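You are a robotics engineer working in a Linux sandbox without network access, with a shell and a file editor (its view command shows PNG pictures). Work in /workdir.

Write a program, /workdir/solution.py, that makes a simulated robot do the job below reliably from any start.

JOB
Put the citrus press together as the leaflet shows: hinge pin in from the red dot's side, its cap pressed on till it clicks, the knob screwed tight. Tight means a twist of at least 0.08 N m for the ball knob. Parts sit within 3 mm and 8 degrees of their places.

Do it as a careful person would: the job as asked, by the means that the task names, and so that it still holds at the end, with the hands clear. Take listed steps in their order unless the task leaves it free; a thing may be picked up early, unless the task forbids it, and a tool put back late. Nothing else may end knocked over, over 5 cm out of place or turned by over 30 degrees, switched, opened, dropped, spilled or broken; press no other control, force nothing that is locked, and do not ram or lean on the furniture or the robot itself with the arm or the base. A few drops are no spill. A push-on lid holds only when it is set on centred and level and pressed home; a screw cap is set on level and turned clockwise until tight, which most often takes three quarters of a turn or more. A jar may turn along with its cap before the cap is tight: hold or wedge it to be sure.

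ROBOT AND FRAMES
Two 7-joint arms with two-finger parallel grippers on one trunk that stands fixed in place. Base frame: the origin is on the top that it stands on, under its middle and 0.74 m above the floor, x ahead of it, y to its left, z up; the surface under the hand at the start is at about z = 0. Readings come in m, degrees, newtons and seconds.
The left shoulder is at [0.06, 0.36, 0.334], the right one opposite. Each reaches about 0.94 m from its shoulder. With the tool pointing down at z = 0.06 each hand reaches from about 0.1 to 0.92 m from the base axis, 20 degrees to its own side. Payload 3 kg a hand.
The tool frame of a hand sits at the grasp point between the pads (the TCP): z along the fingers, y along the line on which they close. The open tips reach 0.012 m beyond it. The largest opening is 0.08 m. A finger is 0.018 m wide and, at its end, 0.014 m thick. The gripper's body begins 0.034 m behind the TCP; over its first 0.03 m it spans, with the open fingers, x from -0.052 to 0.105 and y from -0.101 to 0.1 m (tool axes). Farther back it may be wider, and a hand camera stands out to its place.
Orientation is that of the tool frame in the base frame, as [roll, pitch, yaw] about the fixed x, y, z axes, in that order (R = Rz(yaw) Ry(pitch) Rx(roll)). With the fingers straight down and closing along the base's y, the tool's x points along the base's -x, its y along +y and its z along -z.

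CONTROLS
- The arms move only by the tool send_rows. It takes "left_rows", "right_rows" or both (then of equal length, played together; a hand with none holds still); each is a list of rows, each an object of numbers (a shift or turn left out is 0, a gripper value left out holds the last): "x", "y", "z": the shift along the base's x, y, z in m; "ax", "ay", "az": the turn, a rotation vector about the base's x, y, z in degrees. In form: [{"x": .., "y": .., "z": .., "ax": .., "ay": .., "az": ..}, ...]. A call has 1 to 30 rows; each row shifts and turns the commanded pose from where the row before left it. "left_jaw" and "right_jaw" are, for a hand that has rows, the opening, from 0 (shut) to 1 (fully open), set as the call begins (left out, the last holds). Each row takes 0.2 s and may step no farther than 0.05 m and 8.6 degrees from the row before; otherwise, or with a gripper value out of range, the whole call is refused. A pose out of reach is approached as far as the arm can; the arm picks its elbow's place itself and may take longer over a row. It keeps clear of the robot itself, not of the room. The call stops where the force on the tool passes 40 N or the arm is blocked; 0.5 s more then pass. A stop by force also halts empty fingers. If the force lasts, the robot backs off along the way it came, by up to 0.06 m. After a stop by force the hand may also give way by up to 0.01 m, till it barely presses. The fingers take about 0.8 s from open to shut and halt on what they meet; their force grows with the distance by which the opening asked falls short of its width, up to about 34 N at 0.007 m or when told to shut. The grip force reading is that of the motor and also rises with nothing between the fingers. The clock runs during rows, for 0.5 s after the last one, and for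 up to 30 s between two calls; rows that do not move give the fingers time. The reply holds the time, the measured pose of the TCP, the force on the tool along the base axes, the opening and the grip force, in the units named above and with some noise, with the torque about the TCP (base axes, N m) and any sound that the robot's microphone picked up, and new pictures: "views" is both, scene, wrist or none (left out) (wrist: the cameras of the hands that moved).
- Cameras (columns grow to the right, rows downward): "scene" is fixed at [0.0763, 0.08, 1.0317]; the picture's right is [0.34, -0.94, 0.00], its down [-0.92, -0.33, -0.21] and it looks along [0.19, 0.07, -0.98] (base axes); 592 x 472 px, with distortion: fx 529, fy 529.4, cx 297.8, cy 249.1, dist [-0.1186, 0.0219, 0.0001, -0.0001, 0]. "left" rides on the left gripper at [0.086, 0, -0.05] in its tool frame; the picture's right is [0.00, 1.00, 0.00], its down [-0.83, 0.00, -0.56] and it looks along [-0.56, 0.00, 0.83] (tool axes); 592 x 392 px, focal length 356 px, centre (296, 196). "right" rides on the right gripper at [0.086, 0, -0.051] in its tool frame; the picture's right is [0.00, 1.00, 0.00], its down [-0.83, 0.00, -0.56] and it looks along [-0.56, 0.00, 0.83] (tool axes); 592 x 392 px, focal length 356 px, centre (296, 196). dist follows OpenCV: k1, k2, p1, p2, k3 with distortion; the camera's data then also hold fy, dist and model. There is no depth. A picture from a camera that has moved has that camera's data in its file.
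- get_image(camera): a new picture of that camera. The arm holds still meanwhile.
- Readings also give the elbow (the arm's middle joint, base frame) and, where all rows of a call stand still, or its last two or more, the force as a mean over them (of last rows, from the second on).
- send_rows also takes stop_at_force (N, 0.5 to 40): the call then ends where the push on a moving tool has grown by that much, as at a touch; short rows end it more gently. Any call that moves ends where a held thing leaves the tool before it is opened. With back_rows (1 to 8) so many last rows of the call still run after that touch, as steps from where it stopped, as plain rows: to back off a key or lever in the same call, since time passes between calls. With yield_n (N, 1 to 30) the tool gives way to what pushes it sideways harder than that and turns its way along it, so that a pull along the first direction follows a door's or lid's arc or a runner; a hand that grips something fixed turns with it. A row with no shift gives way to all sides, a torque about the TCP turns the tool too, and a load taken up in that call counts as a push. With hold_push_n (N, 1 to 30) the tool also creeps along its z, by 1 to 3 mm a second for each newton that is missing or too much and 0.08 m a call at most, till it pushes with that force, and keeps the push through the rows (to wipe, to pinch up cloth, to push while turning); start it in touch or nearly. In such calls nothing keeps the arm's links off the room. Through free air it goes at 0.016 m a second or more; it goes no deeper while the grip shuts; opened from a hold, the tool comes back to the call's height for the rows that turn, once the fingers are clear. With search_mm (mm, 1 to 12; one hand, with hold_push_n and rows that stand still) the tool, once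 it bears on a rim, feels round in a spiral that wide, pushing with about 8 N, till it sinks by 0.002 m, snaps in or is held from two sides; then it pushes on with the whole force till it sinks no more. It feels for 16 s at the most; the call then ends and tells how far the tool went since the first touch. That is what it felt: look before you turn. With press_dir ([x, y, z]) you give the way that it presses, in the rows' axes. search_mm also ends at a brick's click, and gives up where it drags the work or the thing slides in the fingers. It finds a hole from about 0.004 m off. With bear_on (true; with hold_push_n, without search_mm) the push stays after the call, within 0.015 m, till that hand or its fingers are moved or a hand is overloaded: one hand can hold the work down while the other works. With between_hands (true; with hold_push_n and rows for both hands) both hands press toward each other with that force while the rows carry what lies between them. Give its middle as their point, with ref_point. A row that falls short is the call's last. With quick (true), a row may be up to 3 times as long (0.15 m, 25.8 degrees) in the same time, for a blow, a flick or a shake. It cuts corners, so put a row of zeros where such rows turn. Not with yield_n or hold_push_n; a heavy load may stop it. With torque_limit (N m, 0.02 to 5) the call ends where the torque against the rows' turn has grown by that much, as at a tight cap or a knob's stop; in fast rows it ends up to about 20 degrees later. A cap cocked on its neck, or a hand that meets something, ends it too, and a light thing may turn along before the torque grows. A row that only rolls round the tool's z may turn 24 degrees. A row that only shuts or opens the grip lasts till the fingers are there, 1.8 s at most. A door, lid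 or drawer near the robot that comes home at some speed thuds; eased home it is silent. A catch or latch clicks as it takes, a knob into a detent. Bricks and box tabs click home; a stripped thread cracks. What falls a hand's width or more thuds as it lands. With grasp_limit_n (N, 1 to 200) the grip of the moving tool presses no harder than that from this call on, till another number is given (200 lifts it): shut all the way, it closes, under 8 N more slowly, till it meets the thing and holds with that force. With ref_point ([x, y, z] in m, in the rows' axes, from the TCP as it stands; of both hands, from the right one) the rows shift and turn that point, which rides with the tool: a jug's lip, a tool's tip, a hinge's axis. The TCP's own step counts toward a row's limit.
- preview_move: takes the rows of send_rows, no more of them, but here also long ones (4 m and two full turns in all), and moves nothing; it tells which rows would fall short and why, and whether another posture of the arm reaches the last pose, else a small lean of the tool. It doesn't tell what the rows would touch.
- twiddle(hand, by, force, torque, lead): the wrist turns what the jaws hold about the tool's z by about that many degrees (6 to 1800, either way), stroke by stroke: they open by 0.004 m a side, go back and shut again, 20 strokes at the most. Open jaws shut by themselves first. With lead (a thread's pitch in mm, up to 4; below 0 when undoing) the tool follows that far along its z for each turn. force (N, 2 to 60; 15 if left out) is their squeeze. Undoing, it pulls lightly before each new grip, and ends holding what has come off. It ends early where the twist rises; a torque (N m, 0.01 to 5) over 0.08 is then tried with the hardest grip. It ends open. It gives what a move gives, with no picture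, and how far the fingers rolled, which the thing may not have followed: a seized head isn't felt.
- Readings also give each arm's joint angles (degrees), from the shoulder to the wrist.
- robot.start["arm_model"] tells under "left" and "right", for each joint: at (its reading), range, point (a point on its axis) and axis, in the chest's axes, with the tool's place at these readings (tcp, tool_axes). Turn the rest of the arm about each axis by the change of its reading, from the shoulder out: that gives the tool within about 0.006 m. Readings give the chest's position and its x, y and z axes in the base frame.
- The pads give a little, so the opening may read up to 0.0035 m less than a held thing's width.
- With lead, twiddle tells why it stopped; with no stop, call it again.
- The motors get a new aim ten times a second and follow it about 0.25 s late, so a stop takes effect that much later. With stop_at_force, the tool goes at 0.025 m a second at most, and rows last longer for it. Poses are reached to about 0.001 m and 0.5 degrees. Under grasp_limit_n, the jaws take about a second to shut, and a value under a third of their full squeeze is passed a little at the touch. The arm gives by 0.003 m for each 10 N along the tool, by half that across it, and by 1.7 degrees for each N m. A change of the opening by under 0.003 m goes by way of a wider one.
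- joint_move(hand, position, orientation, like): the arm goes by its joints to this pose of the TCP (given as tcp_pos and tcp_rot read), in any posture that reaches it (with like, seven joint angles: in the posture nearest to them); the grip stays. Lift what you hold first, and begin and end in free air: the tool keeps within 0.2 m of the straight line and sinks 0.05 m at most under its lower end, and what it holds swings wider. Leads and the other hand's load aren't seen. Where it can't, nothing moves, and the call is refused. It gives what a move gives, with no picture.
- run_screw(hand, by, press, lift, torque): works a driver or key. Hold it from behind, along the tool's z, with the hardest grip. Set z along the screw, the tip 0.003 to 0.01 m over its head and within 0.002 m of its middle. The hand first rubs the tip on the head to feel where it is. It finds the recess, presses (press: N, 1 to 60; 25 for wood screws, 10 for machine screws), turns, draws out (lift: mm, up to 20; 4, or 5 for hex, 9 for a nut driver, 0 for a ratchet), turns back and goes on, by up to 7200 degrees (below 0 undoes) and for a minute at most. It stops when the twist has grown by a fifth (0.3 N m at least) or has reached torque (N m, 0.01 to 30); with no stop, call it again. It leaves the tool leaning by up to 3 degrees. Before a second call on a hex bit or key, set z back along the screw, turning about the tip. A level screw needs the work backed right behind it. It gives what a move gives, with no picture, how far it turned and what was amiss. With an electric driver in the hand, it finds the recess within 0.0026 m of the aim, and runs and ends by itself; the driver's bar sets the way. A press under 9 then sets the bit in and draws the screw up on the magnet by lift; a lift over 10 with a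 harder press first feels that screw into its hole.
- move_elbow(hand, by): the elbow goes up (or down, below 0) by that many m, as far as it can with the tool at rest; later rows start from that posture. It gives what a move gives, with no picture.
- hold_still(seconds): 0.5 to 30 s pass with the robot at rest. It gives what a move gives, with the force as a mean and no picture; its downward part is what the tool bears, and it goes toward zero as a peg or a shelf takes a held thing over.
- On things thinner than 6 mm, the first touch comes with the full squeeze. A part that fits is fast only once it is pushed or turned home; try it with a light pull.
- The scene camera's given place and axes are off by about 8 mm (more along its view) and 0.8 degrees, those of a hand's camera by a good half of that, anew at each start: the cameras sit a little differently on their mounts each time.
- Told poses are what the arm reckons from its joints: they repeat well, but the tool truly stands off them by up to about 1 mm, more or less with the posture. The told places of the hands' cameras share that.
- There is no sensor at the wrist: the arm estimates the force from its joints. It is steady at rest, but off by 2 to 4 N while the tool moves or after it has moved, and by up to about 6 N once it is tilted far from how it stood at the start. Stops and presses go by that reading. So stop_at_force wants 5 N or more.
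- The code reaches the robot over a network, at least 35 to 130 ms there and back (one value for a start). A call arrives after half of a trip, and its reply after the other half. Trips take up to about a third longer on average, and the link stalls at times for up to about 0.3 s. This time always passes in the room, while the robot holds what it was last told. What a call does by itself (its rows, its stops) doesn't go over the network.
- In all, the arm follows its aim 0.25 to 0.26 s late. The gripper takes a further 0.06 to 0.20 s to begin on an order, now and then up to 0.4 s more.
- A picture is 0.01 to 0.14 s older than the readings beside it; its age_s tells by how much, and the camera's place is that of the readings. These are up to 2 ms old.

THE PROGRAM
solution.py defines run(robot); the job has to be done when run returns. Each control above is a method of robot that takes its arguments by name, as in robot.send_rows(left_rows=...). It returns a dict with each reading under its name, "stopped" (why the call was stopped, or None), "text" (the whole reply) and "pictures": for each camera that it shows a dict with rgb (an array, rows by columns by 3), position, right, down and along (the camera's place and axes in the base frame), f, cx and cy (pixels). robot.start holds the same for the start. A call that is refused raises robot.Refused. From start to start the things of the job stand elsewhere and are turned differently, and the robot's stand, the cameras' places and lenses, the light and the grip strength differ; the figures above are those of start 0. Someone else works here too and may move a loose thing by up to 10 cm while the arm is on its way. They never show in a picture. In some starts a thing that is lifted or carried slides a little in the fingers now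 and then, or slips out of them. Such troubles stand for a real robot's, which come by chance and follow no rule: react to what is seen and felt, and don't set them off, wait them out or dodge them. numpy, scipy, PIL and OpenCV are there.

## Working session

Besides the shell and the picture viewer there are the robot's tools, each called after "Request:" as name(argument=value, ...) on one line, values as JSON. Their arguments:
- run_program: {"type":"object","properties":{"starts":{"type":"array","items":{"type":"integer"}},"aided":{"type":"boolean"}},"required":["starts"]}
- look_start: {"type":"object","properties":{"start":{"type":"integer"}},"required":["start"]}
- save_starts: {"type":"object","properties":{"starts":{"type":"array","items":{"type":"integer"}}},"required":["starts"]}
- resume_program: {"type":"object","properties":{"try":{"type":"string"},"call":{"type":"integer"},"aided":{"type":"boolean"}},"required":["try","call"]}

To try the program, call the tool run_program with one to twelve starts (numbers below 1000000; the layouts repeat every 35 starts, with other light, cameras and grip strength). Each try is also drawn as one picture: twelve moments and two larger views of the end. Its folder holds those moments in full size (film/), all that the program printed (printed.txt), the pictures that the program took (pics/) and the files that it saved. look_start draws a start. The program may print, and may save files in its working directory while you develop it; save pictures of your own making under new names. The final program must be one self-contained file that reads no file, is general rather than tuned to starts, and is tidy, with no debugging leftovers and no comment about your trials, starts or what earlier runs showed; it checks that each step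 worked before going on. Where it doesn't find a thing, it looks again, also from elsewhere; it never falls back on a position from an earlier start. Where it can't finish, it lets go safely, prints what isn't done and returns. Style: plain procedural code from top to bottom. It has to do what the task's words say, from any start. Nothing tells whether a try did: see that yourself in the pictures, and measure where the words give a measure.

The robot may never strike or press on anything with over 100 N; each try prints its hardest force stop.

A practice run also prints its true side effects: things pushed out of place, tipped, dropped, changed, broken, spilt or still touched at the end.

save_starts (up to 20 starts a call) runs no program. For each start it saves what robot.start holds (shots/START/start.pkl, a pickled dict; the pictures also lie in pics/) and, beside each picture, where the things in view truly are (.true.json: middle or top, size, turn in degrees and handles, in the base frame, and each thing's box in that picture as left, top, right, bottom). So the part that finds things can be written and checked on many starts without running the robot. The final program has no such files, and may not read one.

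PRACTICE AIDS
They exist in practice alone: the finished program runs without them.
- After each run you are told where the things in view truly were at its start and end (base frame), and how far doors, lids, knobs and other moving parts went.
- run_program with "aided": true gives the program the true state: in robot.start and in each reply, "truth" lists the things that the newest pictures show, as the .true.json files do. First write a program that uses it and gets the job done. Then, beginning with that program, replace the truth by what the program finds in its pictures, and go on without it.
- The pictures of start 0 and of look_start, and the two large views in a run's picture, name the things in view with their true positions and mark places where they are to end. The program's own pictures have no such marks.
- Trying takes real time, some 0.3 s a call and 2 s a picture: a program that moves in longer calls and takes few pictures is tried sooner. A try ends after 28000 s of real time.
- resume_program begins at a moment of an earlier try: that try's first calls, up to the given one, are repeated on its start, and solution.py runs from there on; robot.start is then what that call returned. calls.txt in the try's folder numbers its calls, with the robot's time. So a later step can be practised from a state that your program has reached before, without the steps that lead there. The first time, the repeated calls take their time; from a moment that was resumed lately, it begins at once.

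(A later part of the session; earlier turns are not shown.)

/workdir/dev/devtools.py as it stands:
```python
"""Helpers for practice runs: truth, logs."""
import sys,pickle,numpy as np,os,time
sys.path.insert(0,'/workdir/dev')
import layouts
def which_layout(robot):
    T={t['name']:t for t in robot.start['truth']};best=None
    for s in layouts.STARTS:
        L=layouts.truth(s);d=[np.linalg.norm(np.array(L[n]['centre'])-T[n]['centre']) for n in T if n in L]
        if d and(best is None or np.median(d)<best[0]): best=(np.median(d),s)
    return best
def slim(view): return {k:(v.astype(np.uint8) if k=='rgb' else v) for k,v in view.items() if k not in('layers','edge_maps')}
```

```bash
cd /workdir/dev && ls -la . src && wc -l src/* && cat build.py && cat w_common.py w_full.py
```

```text
.:
total 6116
drwxr-xr-x 4 agent agent    4096 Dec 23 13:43 .
drwxr-xr-x 7 agent agent    4096 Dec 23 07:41 ..
-rw-r--r-- 1 agent agent    9644 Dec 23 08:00 X1.pkl
-rw-r--r-- 1 agent agent    9979 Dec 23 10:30 X2.pkl
drwxr-xr-x 2 agent agent    4096 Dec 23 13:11 __pycache__
-rw-r--r-- 1 agent agent    1821 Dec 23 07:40 base.py
-rw-r--r-- 1 agent agent     363 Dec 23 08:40 build.py
-rw-r--r-- 1 agent agent    3738 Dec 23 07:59 bundle.py
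-rw-r--r-- 1 agent agent     574 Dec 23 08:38 devtools.py
-rw-r--r-- 1 agent agent     977 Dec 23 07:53 explore.py
-rw-r--r-- 1 agent agent    1137 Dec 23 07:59 fit0.py
-rw-r--r-- 1 agent agent     987 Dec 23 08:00 fit1.py
-rw-r--r-- 1 agent agent    2415 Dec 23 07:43 kin.py
-rw-r--r-- 1 agent agent    1242 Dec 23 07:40 layouts.py
-rw-r--r-- 1 agent agent 3371661 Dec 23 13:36 m1.png
-rw-r--r-- 1 agent agent 2560860 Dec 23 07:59 m2.png
-rw-r--r-- 1 agent agent     772 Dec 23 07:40 montage.py
-rw-r--r-- 1 agent agent    1533 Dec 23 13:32 o1.txt
-rw-r--r-- 1 agent agent    1223 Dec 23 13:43 offline.py
-rw-r--r-- 1 agent agent    6689 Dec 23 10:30 refine.py
-rw-r--r-- 1 agent agent    3535 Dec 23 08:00 shapes.py
-rw-r--r-- 1 agent agent    1407 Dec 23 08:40 showfit.py
-rw-r--r-- 1 agent agent   81447 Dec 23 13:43 sol.py
drwxr-xr-x 2 agent agent    4096 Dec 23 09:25 src
-rw-r--r-- 1 agent agent     700 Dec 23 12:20 t_all.py
-rw-r--r-- 1 agent agent     734 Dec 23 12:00 t_cap.py
-rw-r--r-- 1 agent agent    1230 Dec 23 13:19 t_col.py
-rw-r--r-- 1 agent agent     574 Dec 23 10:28 t_crop.py
-rw-r--r-- 1 agent agent    1597 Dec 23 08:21 t_cup.py
-rw-r--r-- 1 agent agent     819 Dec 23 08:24 t_cup2.py
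-rw-r--r-- 1 agent agent    1716 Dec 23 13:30 t_det.py
-rw-r--r-- 1 agent agent     839 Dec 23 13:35 t_det2.py
-rw-r--r-- 1 agent agent     855 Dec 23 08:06 t_fing.py
-rw-r--r-- 1 agent agent    1060 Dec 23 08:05 t_hand.py
-rw-r--r-- 1 agent agent    1639 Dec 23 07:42 t_kin.py
-rw-r--r-- 1 agent agent     733 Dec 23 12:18 t_lug.py
-rw-r--r-- 1 agent agent     624 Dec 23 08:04 t_reach.py
-rw-r--r-- 1 agent agent    1862 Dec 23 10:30 t_ref1.py
-rw-r--r-- 1 agent agent    2298 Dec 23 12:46 t_ref2.py
-rw-r--r-- 1 agent agent     293 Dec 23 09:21 t_sv.py
-rw-r--r-- 1 agent agent     301 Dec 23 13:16 t_sv2.py
-rw-r--r-- 1 agent agent    1191 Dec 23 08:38 t_why.py
-rw-r--r-- 1 agent agent    5577 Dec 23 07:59 vis.py
-rw-r--r-- 1 agent agent    2431 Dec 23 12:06 w_cap.py
-rw-r--r-- 1 agent agent    1314 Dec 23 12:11 w_cap2.py
-rw-r--r-- 1 agent agent    2203 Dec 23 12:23 w_cap3.py
-rw-r--r-- 1 agent agent    1082 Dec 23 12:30 w_cap4.py
-rw-r--r-- 1 agent agent    1389 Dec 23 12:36 w_cap5.py
-rw-r--r-- 1 agent agent     739 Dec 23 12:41 w_cap6.py
-rw-r--r-- 1 agent agent    3042 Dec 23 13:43 w_common.py
-rw-r--r-- 1 agent agent    1737 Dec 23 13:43 w_full.py
-rw-r--r-- 1 agent agent     708 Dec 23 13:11 w_knob.py
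-rw-r--r-- 1 agent agent    1568 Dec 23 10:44 w_pin.py
-rw-r--r-- 1 agent agent    1187 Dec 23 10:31 w_probe.py
-rw-r--r-- 1 agent agent     508 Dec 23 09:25 w_steps.py
-rw-r--r-- 1 agent agent     259 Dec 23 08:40 w_survey.py

src:
total 112
drwxr-xr-x 2 agent agent  4096 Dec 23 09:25 .
drwxr-xr-x 4 agent agent  4096 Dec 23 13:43 ..
-rw-r--r-- 1 agent agent  1762 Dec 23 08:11 a_head.py
-rw-r--r-- 1 agent agent  5789 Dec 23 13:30 b_shapes.py
-rw-r--r-- 1 agent agent  4118 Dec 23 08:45 c_kin.py
-rw-r--r-- 1 agent agent 10537 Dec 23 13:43 d_plan.py
-rw-r--r-- 1 agent agent 12219 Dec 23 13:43 e_grasps.py
-rw-r--r-- 1 agent agent  5459 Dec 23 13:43 f_move.py
-rw-r--r-- 1 agent agent  9703 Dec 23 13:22 g_fit.py
-rw-r--r-- 1 agent agent  4920 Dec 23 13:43 h_see.py
-rw-r--r-- 1 agent agent 15600 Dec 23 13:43 i_find.py
-rw-r--r-- 1 agent agent  8570 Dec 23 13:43 j_steps.py
-rw-r--r-- 1 agent agent  2763 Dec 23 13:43 z_run.py
   70 src/a_head.py
  114 src/b_shapes.py
   81 src/c_kin.py
  226 src/d_plan.py
  239 src/e_grasps.py
  147 src/f_move.py
  187 src/g_fit.py
  112 src/h_see.py
  306 src/i_find.py
  231 src/j_steps.py
   71 src/z_run.py
 1784 total
import glob,sys
src='\n'.join(open(f).read().rstrip('\n')+'\n' for f in sorted(glob.glob('/workdir/dev/src/*.py')))
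open('/workdir/dev/sol.py','w').write(src)
if len(sys.argv)>1:
    extra='' if sys.argv[1]=='final' else '\n\n'+open('/workdir/dev/w_common.py').read()+open('/workdir/dev/'+sys.argv[1]).read()
    open('/workdir/solution.py','w').write(src+extra)
import sys; sys.path.insert(0,'/workdir/dev')
import devtools,offline,pickle,time,traceback
LOG=[];FITS=[]
def note(*a):
    LOG.append(' '.join(str(x) for x in a))
def r1(v,n=1): return np.round(np.array(v,float),n).tolist()
_call=call
def call(control,**a):
    hand=a.get('hand') or ('left' if 'left_rows' in a else 'right');both='left_rows' in a and 'right_rows' in a
    short={k:(v if 'rows' not in k else '%d rows sum %s'%(len(v),r1(np.array([list(r.values()) for r in v]).sum(0)*[1e3,1e3,1e3,1,1,1]))) for k,v in a.items() if k not in('hand','orientation','position')}
    if 'like' in short: short['like']=r1(short['like'],0)
    who='/'.join(f.name for f in traceback.extract_stack()[-5:-1] if f.name not in('send','run','<module>'))
    try: r=_call(control,**a)
    except Trouble as e:
        note('REFUSED',who,hand,short,'from',r1(reading(hand,'joint angles'),0));raise
    job['calls']=job.get('calls',0)+1
    extra=[l for l in r['text'].split('\n') if any(w in l.lower() for w in('sound','heard','click','thud','crack','stopp','short','felt','twid','roll','stroke'))]
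    note('#%d %.0fs'%(job['calls'],r['t']),who,hand[0],short,'->',r1(tcp(hand)[:3,3]),'gap',r1(gap(hand)),'F',r1(reading(hand,'ft_force')),*(['J',r1(reading(hand,'joint angles'),0)] if control=='joint_move' else []),*(['R',r1(tcp('right')[:3,3]),r1(reading('right','ft_force'))] if both else []),r['stopped'] or '',*extra)
    return r
def slim(v):
    if 'rgb8' not in v: v['rgb8']=v['rgb'].astype(np.uint8)
    return dict({k:x for k,x in v.items() if k not in('layers','edge_maps','colours','rgb8')},rgb=v['rgb8'])
devtools.slim=slim
_fit=fit
def fit(views,names,spread,reach=4,state=None):
    widths=reach;r=_fit(views,names,spread,widths,state)
    note('   FIT%d'%len(FITS),traceback.extract_stack()[-2].name,{k:r1(v,2) for k,v in r[0].items() if not k.startswith('slack ') and abs(v).max()>.005},{k:round(float(v),2) for k,v in r[1].items()})
    FITS.append(([slim(v) for v in views],names,spread,widths,state,r));return r
def use_truth(robot):
    d,s=devtools.which_layout(robot);offline.setup(s)
    job['at']=dict(offline.job['at']);job['clutter']=offline.job['clutter'];job['table']=offline.job['table'];return s
def checkpoint(tag):
    pickle.dump({k:v for k,v in job.items() if k not in('robot','read')},open('cp_%s.pkl'%tag,'wb'));print('checkpoint',tag,'call',job.get('calls'))
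def restore(robot,path):
    job.clear();job.update(pickle.load(open(path,'rb')),robot=robot,read=robot.start)
    for k,v in dict(holder=None,heard='',trail={h:[] for h in SIDE}).items(): job.setdefault(k,v)
    if 'sent' not in job: job['sent']={h:tcp(h) for h in SIDE}
def guarded(robot,body):
    t0=time.time()
    try: body(robot)
    except Exception as e:
        tb=traceback.extract_tb(e.__traceback__);print('FAILED',repr(e),' < '.join('%s:%d'%(f.name,f.lineno) for f in tb[::-1][:7]))
    open('log.txt','w').write('\n'.join(LOG)+'\n');pickle.dump(FITS,open('fits.pkl','wb'));print('real %.0f s, cpu %.0f s'%(time.time()-t0,time.process_time()))
_run=run
def _wrap(fname,show):
    f=globals()[fname]
    def g(*a,**k):
        t0=time.process_time();r=f(*a,**k);txt=show(a,r)
        if txt: note('  >>',fname,txt,'cpu %.0f'%(time.process_time()-t0))
        return r
    globals()[fname]=g
def _pt(p): return p and '%s %s mounts=%s cost=%s tilt=%s'%(p['name'],p['hand'],p['mounts'],r1(p.get('cost',0)),offline.tilt_of(p['grasp']) if 'grasp' in p else '-')
def _xy(T): return T is not None and r1([*T[:3,3],yaw_of(T)],0)
_wrap('plan_next',lambda a,r:_pt(r));_wrap('plan_put',lambda a,r:_pt(r))
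_wrap('recognise',lambda a,r:r[0] and '%s %.2f %s'%(a[1],r[0],_xy(r[1])))
_wrap('find_table',lambda a,r:str(r1(r,0)));_wrap('find_leaflets',lambda a,r:str([_xy(T) for T in r]))
_wrap('find_clutter',lambda a,r:str([(round(T[0,3]),round(T[1,3]),*r1(2*h,0)) for T,h,_ in r]))
_wrap('shows_in_place',lambda a,r:'%s %s %s'%(a[1],r,r1(difference(PLACE[a[1]],inv(job['at']['stand'])@job['at'][a[1]]))))
_wrap('press_together',lambda a,r:'%s %s'%(r,job['heard']));_wrap('squeeze_cap_home',lambda a,r:str(r))
_polish=polish
def polish(*a):
    global fit
    f,fit=fit,_fit
    try: return _polish(*a)
    finally: fit=f
VIEWS=[]
_look_down=look_down
def look_down(*a):
    r=_look_down(*a);VIEWS.extend((job['calls'],devtools.slim(v)) for v in r);return r
_advance=advance
def advance(name):
    pickle.dump({k:v for k,v in job.items() if k not in('robot','read')},open('cp_%d.pkl'%job['calls'],'wb'));note('== advance',name,'checkpoint',job['calls'])
    open('log.txt','w').write('\n'.join(LOG)+'\n')
    return _advance(name)
_print=print
def print(*a):
    note('PRINT',*a);_print('#%d'%job.get('calls',0),*a)
def run(robot):
    guarded(robot,_run);pickle.dump(VIEWS,open('views.pkl','wb'))
```

```bash
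cd /workdir/dev && cat src/a_head.py src/b_shapes.py src/c_kin.py
```

```text
"""Puts the citrus press together: cup, funnel, reamer, lever, hinge pin, pin cap, ball knob.

Lengths are in mm and angles in degrees; a pose is a 4 x 4 matrix. The stand's frame has x toward
the red dot, y toward the column and z up.
"""
import cv2
import numpy as np
from scipy.spatial.transform import Rotation

job = {}


class Trouble(Exception):
    """A step did not go as it should."""


# ---------------------------------------------------------------- poses

def pose(position=(0, 0, 0), axes=np.eye(3)):
    T = np.eye(4)
    T[:3, :3], T[:3, 3] = axes, position
    return T


def shift(x=0, y=0, z=0):
    return pose((x, y, z))


def spin(x=0, y=0, z=0):
    return pose(axes=Rotation.from_rotvec([x, y, z], degrees=True).as_matrix())


def flat(x, y, yaw=0, z=0):
    return shift(x, y, z) @ spin(z=yaw)


def inv(T):
    return pose(-T[:3, 3] @ T[:3, :3], T[:3, :3].T)


def apply(T, points):
    return np.asarray(points, float) @ T[:3, :3].T + T[:3, 3]


def yaw_of(T):
    return np.degrees(np.arctan2(T[1, 0], T[0, 0]))


def lean_of(T):
    return np.degrees(np.arccos(np.clip(T[2, 2], -1, 1)))


def difference(A, B):
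    """Shift and rotation vector, in the outer frame, that lead from A to B."""
    return B[:3, 3] - A[:3, 3], Rotation.from_matrix(B[:3, :3] @ A[:3, :3].T).as_rotvec(degrees=True)


def apart(A, B):
    return [np.linalg.norm(v) for v in difference(A, B)]


def between(A, B, share):
    step, turn = difference(A, B)
    return pose(A[:3, 3] + share * step, spin(*share * turn)[:3, :3] @ A[:3, :3])


def tool(position, heading=0, tilt=0):
    """Fingers down, camera toward the heading; a tilt leans the hand away from the camera's side."""
    return pose(position) @ spin(z=heading) @ spin(y=-tilt) @ spin(x=180)


# ---------------------------------------------------------------- shapes of the parts, for the cameras

ALONG_X = (2, 0, 1)
ALONG_Y = (1, 2, 0)


def skin(rings):
    rings = np.array(rings, float)
    m, n = rings.shape[:2]
    a, b = [g.ravel() for g in np.meshgrid(np.arange(m - 1) * n, np.arange(n), indexing="ij")]
    c = (b + 1) % n
    faces = [np.column_stack([a + b, a + c, a + n + c]), np.column_stack([a + b, a + n + c, a + n + b])]
    return rings.reshape(-1, 3), np.vstack(faces)


def lathe(profile, sides=48, at=(0, 0, 0), axes=(0, 1, 2)):
    t = np.arange(sides) * 2 * np.pi / sides
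    circle = np.column_stack([np.cos(t), np.sin(t)])
    points, faces = skin([level(circle * max(r, 0.01), z) for r, z in profile])
    return points[:, axes] + at, faces


def disc(radius, at, axes=(0, 1, 2)):
    return lathe([(0, -0.02), (radius, 0), (0, 0.02)], 24, at, axes)


def level(polygon, z):
    return np.column_stack([polygon, np.full(len(polygon), z)])


def prism(polygon, low, high, axes=(0, 1, 2)):
    polygon = np.array(polygon, float)
    core = polygon * 0.001 + polygon.mean(0) * 0.999
    points, faces = skin([level(core, low), level(polygon, low), level(polygon, high), level(core, high)])
    return points[:, axes], faces


def block(x0, x1, y0, y1, z0, z1):
    return prism([(x0, y0), (x1, y0), (x1, y1), (x0, y1)], z0, z1)


def rounded(x0, x1, y0, y1, radii):
    corners = []
    for i, (x, y, sx, sy) in enumerate([(x1, y1, 1, 1), (x0, y1, -1, 1), (x0, y0, -1, -1), (x1, y0, 1, -1)]):
        r = radii[i]
        t = (i + np.linspace(0, 1, 5 if r else 1)) * np.pi / 2
        corners.append(np.column_stack([x + r * (np.cos(t) - sx), y + r * (np.sin(t) - sy)]))
    return np.vstack(corners)


def mesh(*pieces):
    """Joins pieces, and lists the edges that can show in a picture with the two faces at each."""
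    points = np.vstack([p for p, _ in pieces])
    firsts = np.cumsum([0] + [len(p) for p, _ in pieces])
    faces = np.vstack([f + first for (_, f), first in zip(pieces, firsts)])
    normals = np.cross(points[faces[:, 1]] - points[faces[:, 0]], points[faces[:, 2]] - points[faces[:, 0]])
    normals /= np.linalg.norm(normals, axis=1, keepdims=True) + 1e-30
    edges = np.sort(np.vstack([faces[:, [0, 1]], faces[:, [1, 2]], faces[:, [2, 0]]]), 1)
    order = np.lexsort(edges.T)
    edges, owner = edges[order], order % len(faces)
    k = np.flatnonzero((edges[1:] == edges[:-1]).all(1))
    edges, sides = edges[k], np.column_stack([owner[k], owner[k + 1]])
    bend = (normals[sides[:, 0]] * normals[sides[:, 1]]).sum(1)
    keep = (bend < 0.9999) & (np.linalg.norm(points[edges[:, 0]] - points[edges[:, 1]], axis=1) > 0.2)
    return dict(points=points, faces=faces, normals=normals, edges=edges[keep], sides=sides[keep],
                crease=bend[keep] < 0.8)


RING_Y, HINGE_Y, HINGE_Z, CHEEK_X = -16, 52, 149.2, 16.5
EYE_Y, EYE_Z, DOME_Y, STUD_Y = 88.1, 42.9, 20.4, -82.9
CHEEK = rounded(40, 64, 138, 160.2, [8.5, 4.3, 0, 0])
BALL = [(13.6 * np.cos(t), 15.9 + 13.6 * np.sin(t)) for t in np.radians(np.linspace(-34, 90, 11))]
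PAD = rounded(-5.2, 12.2, -8.7, 8.7, [4.3, 0, 0, 4.3])
MESH = {
    "stand": mesh(prism(rounded(-54.9, 54.9, -75.9, 75.9, [27.8] * 4), 3.4, 9.7),
                  prism(rounded(-16.4, 16.4, 40.1, 64, [1.8] * 4), 12, 140.5),
                  prism(CHEEK, 8.55, CHEEK_X, ALONG_X), prism(CHEEK, -CHEEK_X, -8.55, ALONG_X),
                  lathe([(32.2, 92.2), (40, 92.2), (40, 99.5), (33.2, 99.5), (32.2, 98.5), (32.2, 92.21)],
                        at=(0, RING_Y, 0)),
                  block(-11.8, 11.8, 23, 41, 89.1, 98.7),
                  *[disc(r, (x, HINGE_Y, HINGE_Z), ALONG_X) for r, x in [(4.2, 16.53), (4.2, -8.52), (3.3, -16.53)]],
                  disc(5.4, (36, 52, 12.2)), disc(5.5, (16.8, 52, 128.5), ALONG_X)),
    "cup": mesh(lathe([(0, 0), (25.8, 0), (28, 61.8), (25, 61.8), (22.9, 3.9), (0, 3.9)])),
    "funnel": mesh(lathe([(12.8, 0), (14, 0), (31.8, 9.8), (31.8, 18), (38, 18), (38, 32), (35.2, 32), (35.2, 21),
                          (29, 21), (29, 12.2), (12.81, 0.5), (12.8, 0.01)]),
                   block(37.5, 63.8, -6.9, 6.9, 22, 30.8)),
    "reamer": mesh(lathe([(0, 0), (34.6, 0), (34.6, 2.8), (20, 2.8), (20, 10), (18.8, 17), (15.1, 24), (9.2, 30),
                          (3.7, 34), (0, 36)])),
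    "lever": mesh(block(-7.75, 7.75, -94, 83.4, 36.8, 49),
                  lathe([(0, -7.95), (7, -7.95), (7, 7.95), (0, 7.95)], 24, (0, EYE_Y, EYE_Z), ALONG_X),
                  lathe([(0, 0), (29, 0), (29, 14), (27.5, 21), (22.4, 28), (16, 35), (13, 37)], at=(0, DOME_Y, 0)),
                  lathe([(2.7, 49), (2.7, 62), (0, 62)], 16, (0, STUD_Y, 0))),
    "pin": mesh(lathe([(0, -26.9), (1.8, -26.9), (3, -25.2), (3, 15), (7.85, 15), (7.85, 25.4), (7.65, 26.2),
                       (7.05, 26.8), (6.25, 27), (0, 27)], 32, axes=ALONG_X)),
    "cap": mesh(lathe([(0, -6.9), (6.1, -6.9), (7, -6.66), (7.66, -6), (7.9, -5.1), (7.9, 7), (4.15, 7), (3.1, 6),
                       (3.1, -2), (0, -2)], 32, axes=ALONG_X)),
    "knob": mesh(lathe([(0, 0), (9.3, 0), (9.3, 5.8)] + BALL, 32)),
    "rest": mesh(block(-55, 55, -25, 25, 0, 8)),
    "pad": mesh(prism(PAD, 0, 9.4, ALONG_Y)),
    "finger": mesh(block(-10, 10, -0.5, 15.5, -6.5, 12.5),
                   prism([(-0.5, -6.5), (9, -24), (28, -24), (15.5, -2)], -10.5, 10.5, ALONG_X),
                   block(-11.5, 11.5, 9, 28, -40, -24)),
}
PLACE = {
    "cup": flat(0, RING_Y, 0, 12.1),
    "funnel": flat(0, RING_Y, 180, 81.8),
    "reamer": flat(0, RING_Y, 0, 102.8),
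    "lever": shift(0, HINGE_Y - EYE_Y, HINGE_Z - EYE_Z),
    "pin": shift(CHEEK_X - 15, HINGE_Y, HINGE_Z),
    "cap": shift(-CHEEK_X - 7.3, HINGE_Y, HINGE_Z),
    "knob": shift(0, HINGE_Y - EYE_Y + STUD_Y, HINGE_Z + 6),
}


# ---------------------------------------------------------------- the arms

SIDE = {"left": 1, "right": -1}
OTHER = {"left": "right", "right": "left"}
LINKS = [(0, 333, 0), (0, 0, -90), (0, 316, 90), (82.5, 0, 90), (-82.5, 384, -90), (0, 0, 90), (88, 0, 90)]
WRIST_TO_TCP = 207
LOW = np.array([-164, -99, -164, 6, -164, -33, -209.0])
HIGH = np.array([164, 99, 164, 174, 164, 179, 119.0])
PARK = {"left": np.array([-78, -5, 0, 108, 0, 77, 0.0]), "right": np.array([-35, -22, 0, 122, 0, 80, 0.0])}
# Balls that cover an arm: joint frame, middle in that frame, radius.
ARM_BALLS = [(1, (0, 0, 55), 68), (1, (0, 0, -55), 68), (2, (0, 0, -210), 62), (2, (0, 0, -140), 60),
             (2, (0, 0, -70), 62), (3, (0, 0, 55), 62), (3, (0, 0, -55), 62), (3, (-60, 70, 0), 58),
             (4, (0, 0, -270), 60), (4, (0, 10, -210), 58), (4, (0, 70, -140), 42), (4, (0, 85, -70), 42),
             (4, (0, 75, 0), 52), (5, (0, 0, 0), 56), (5, (45, 0, 0), 48), (6, (0, 0, -35), 50), (6, (0, 0, 20), 48)]
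BALL_RADII = np.array([r for _, _, r in ARM_BALLS])


def turns(axis, angles):
    """Rotation matrices about the axis with that number; the angles are in radians."""
    i, j = (axis + 1) % 3, (axis + 2) % 3
    M = np.zeros(np.shape(angles) + (3, 3))
    M[..., axis, axis] = 1
    M[..., i, i] = M[..., j, j] = np.cos(angles)
    M[..., j, i] = np.sin(angles)
    M[..., i, j] = -M[..., j, i]
    return M


def joint_frames(hand, joints):
    """Origins and axes of the seven joints and of the tool, for each row of joint readings."""
    joints, s = np.atleast_2d(joints), -SIDE[hand]
    q = np.radians(joints * [s, 1, s, -1, s, -1, s] + [0, 0, 0, 0, 0, 180, 180])
    axes, origin, frames = np.tile(np.eye(3), (len(q), 1, 1)), np.array([60, -360 * s, 1.0]), []
    for i, (a, d, twist) in enumerate(LINKS):
        origin = origin + a * axes[:, :, 0]
        axes = axes @ turns(0, np.radians(twist))
        origin = origin + d * axes[:, :, 2]
        axes = axes @ turns(2, q[:, i])
        frames.append((origin, axes))
    return frames + [(origin + WRIST_TO_TCP * axes[:, :, 2], axes)]


def tool_poses(hand, joints):
    return [pose(p, axes) for p, axes in zip(*joint_frames(hand, joints)[-1])]


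def arm_balls(hand, joints):
    frames = joint_frames(hand, joints)
    return np.stack([frames[i][0] + frames[i][1] @ np.array(p, float) for i, p, _ in ARM_BALLS], 1)


def postures(hand, T):
    """All joint readings that reach a tool pose, with the last joint in steps of 3 degrees."""
    s, last = -SIDE[hand], np.arange(-207, 118, 3.0)
    R6 = T[:3, :3] @ turns(2, -np.radians(s * last + 180)) @ turns(0, -np.pi / 2)
    reach = np.array([60, -360 * s, 334]) - (T[:3, 3] - WRIST_TO_TCP * T[:3, 2] - 88 * R6[:, :, 0])
    upper, lower = np.hypot(82.5, 316), np.hypot(82.5, 384)
    bend = ((reach ** 2).sum(1) - upper ** 2 - lower ** 2) / (2 * upper * lower)
    q4 = -np.arccos(np.clip(bend, -1, 1)) - np.arctan2(82.5, 316) - np.arctan2(82.5, 384)
    v4 = np.array([82.5, -384, 0]) + turns(2, -q4) @ np.array([-82.5, -316, 0])
    v6 = np.einsum("nji,nj->ni", R6, reach)
    swing = v4[:, 1] / np.hypot(v6[:, 0], v6[:, 1])
    possible, found = (abs(bend) < 1) & (abs(swing) < 1), []
    for wrist in (1, -1):
        q6 = np.arctan2(v6[:, 0], v6[:, 1]) + wrist * np.arccos(np.clip(swing, -1, 1))
        w = np.einsum("nij,nj->ni", turns(2, q6), v6)
        q5 = np.arctan2(v4[:, 0], v4[:, 2]) - np.arctan2(w[:, 0], w[:, 2])
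        R3 = R6 @ turns(2, -q6) @ turns(1, -q5) @ turns(2, -q4) @ turns(0, -np.pi / 2)
        for e in (1, -1):
            q1, q3 = np.arctan2(e * R3[:, 1, 2], e * R3[:, 0, 2]), np.arctan2(e * R3[:, 2, 1], -e * R3[:, 2, 0])
            q2 = e * np.arccos(np.clip(R3[:, 2, 2], -1, 1))
            joints = (np.degrees(np.column_stack([s * q1, q2, s * q3, -q4, s * q5, np.pi - q6])) + 180) % 360 - 180
            joints = np.column_stack([joints, last])
            found.append(joints[possible & (joint_margin(joints) > 2)])
    return np.vstack(found)


def joint_margin(joints):
    return np.minimum(np.minimum(joints - LOW, HIGH - joints).min(-1), joints[..., 3] - 36)
```

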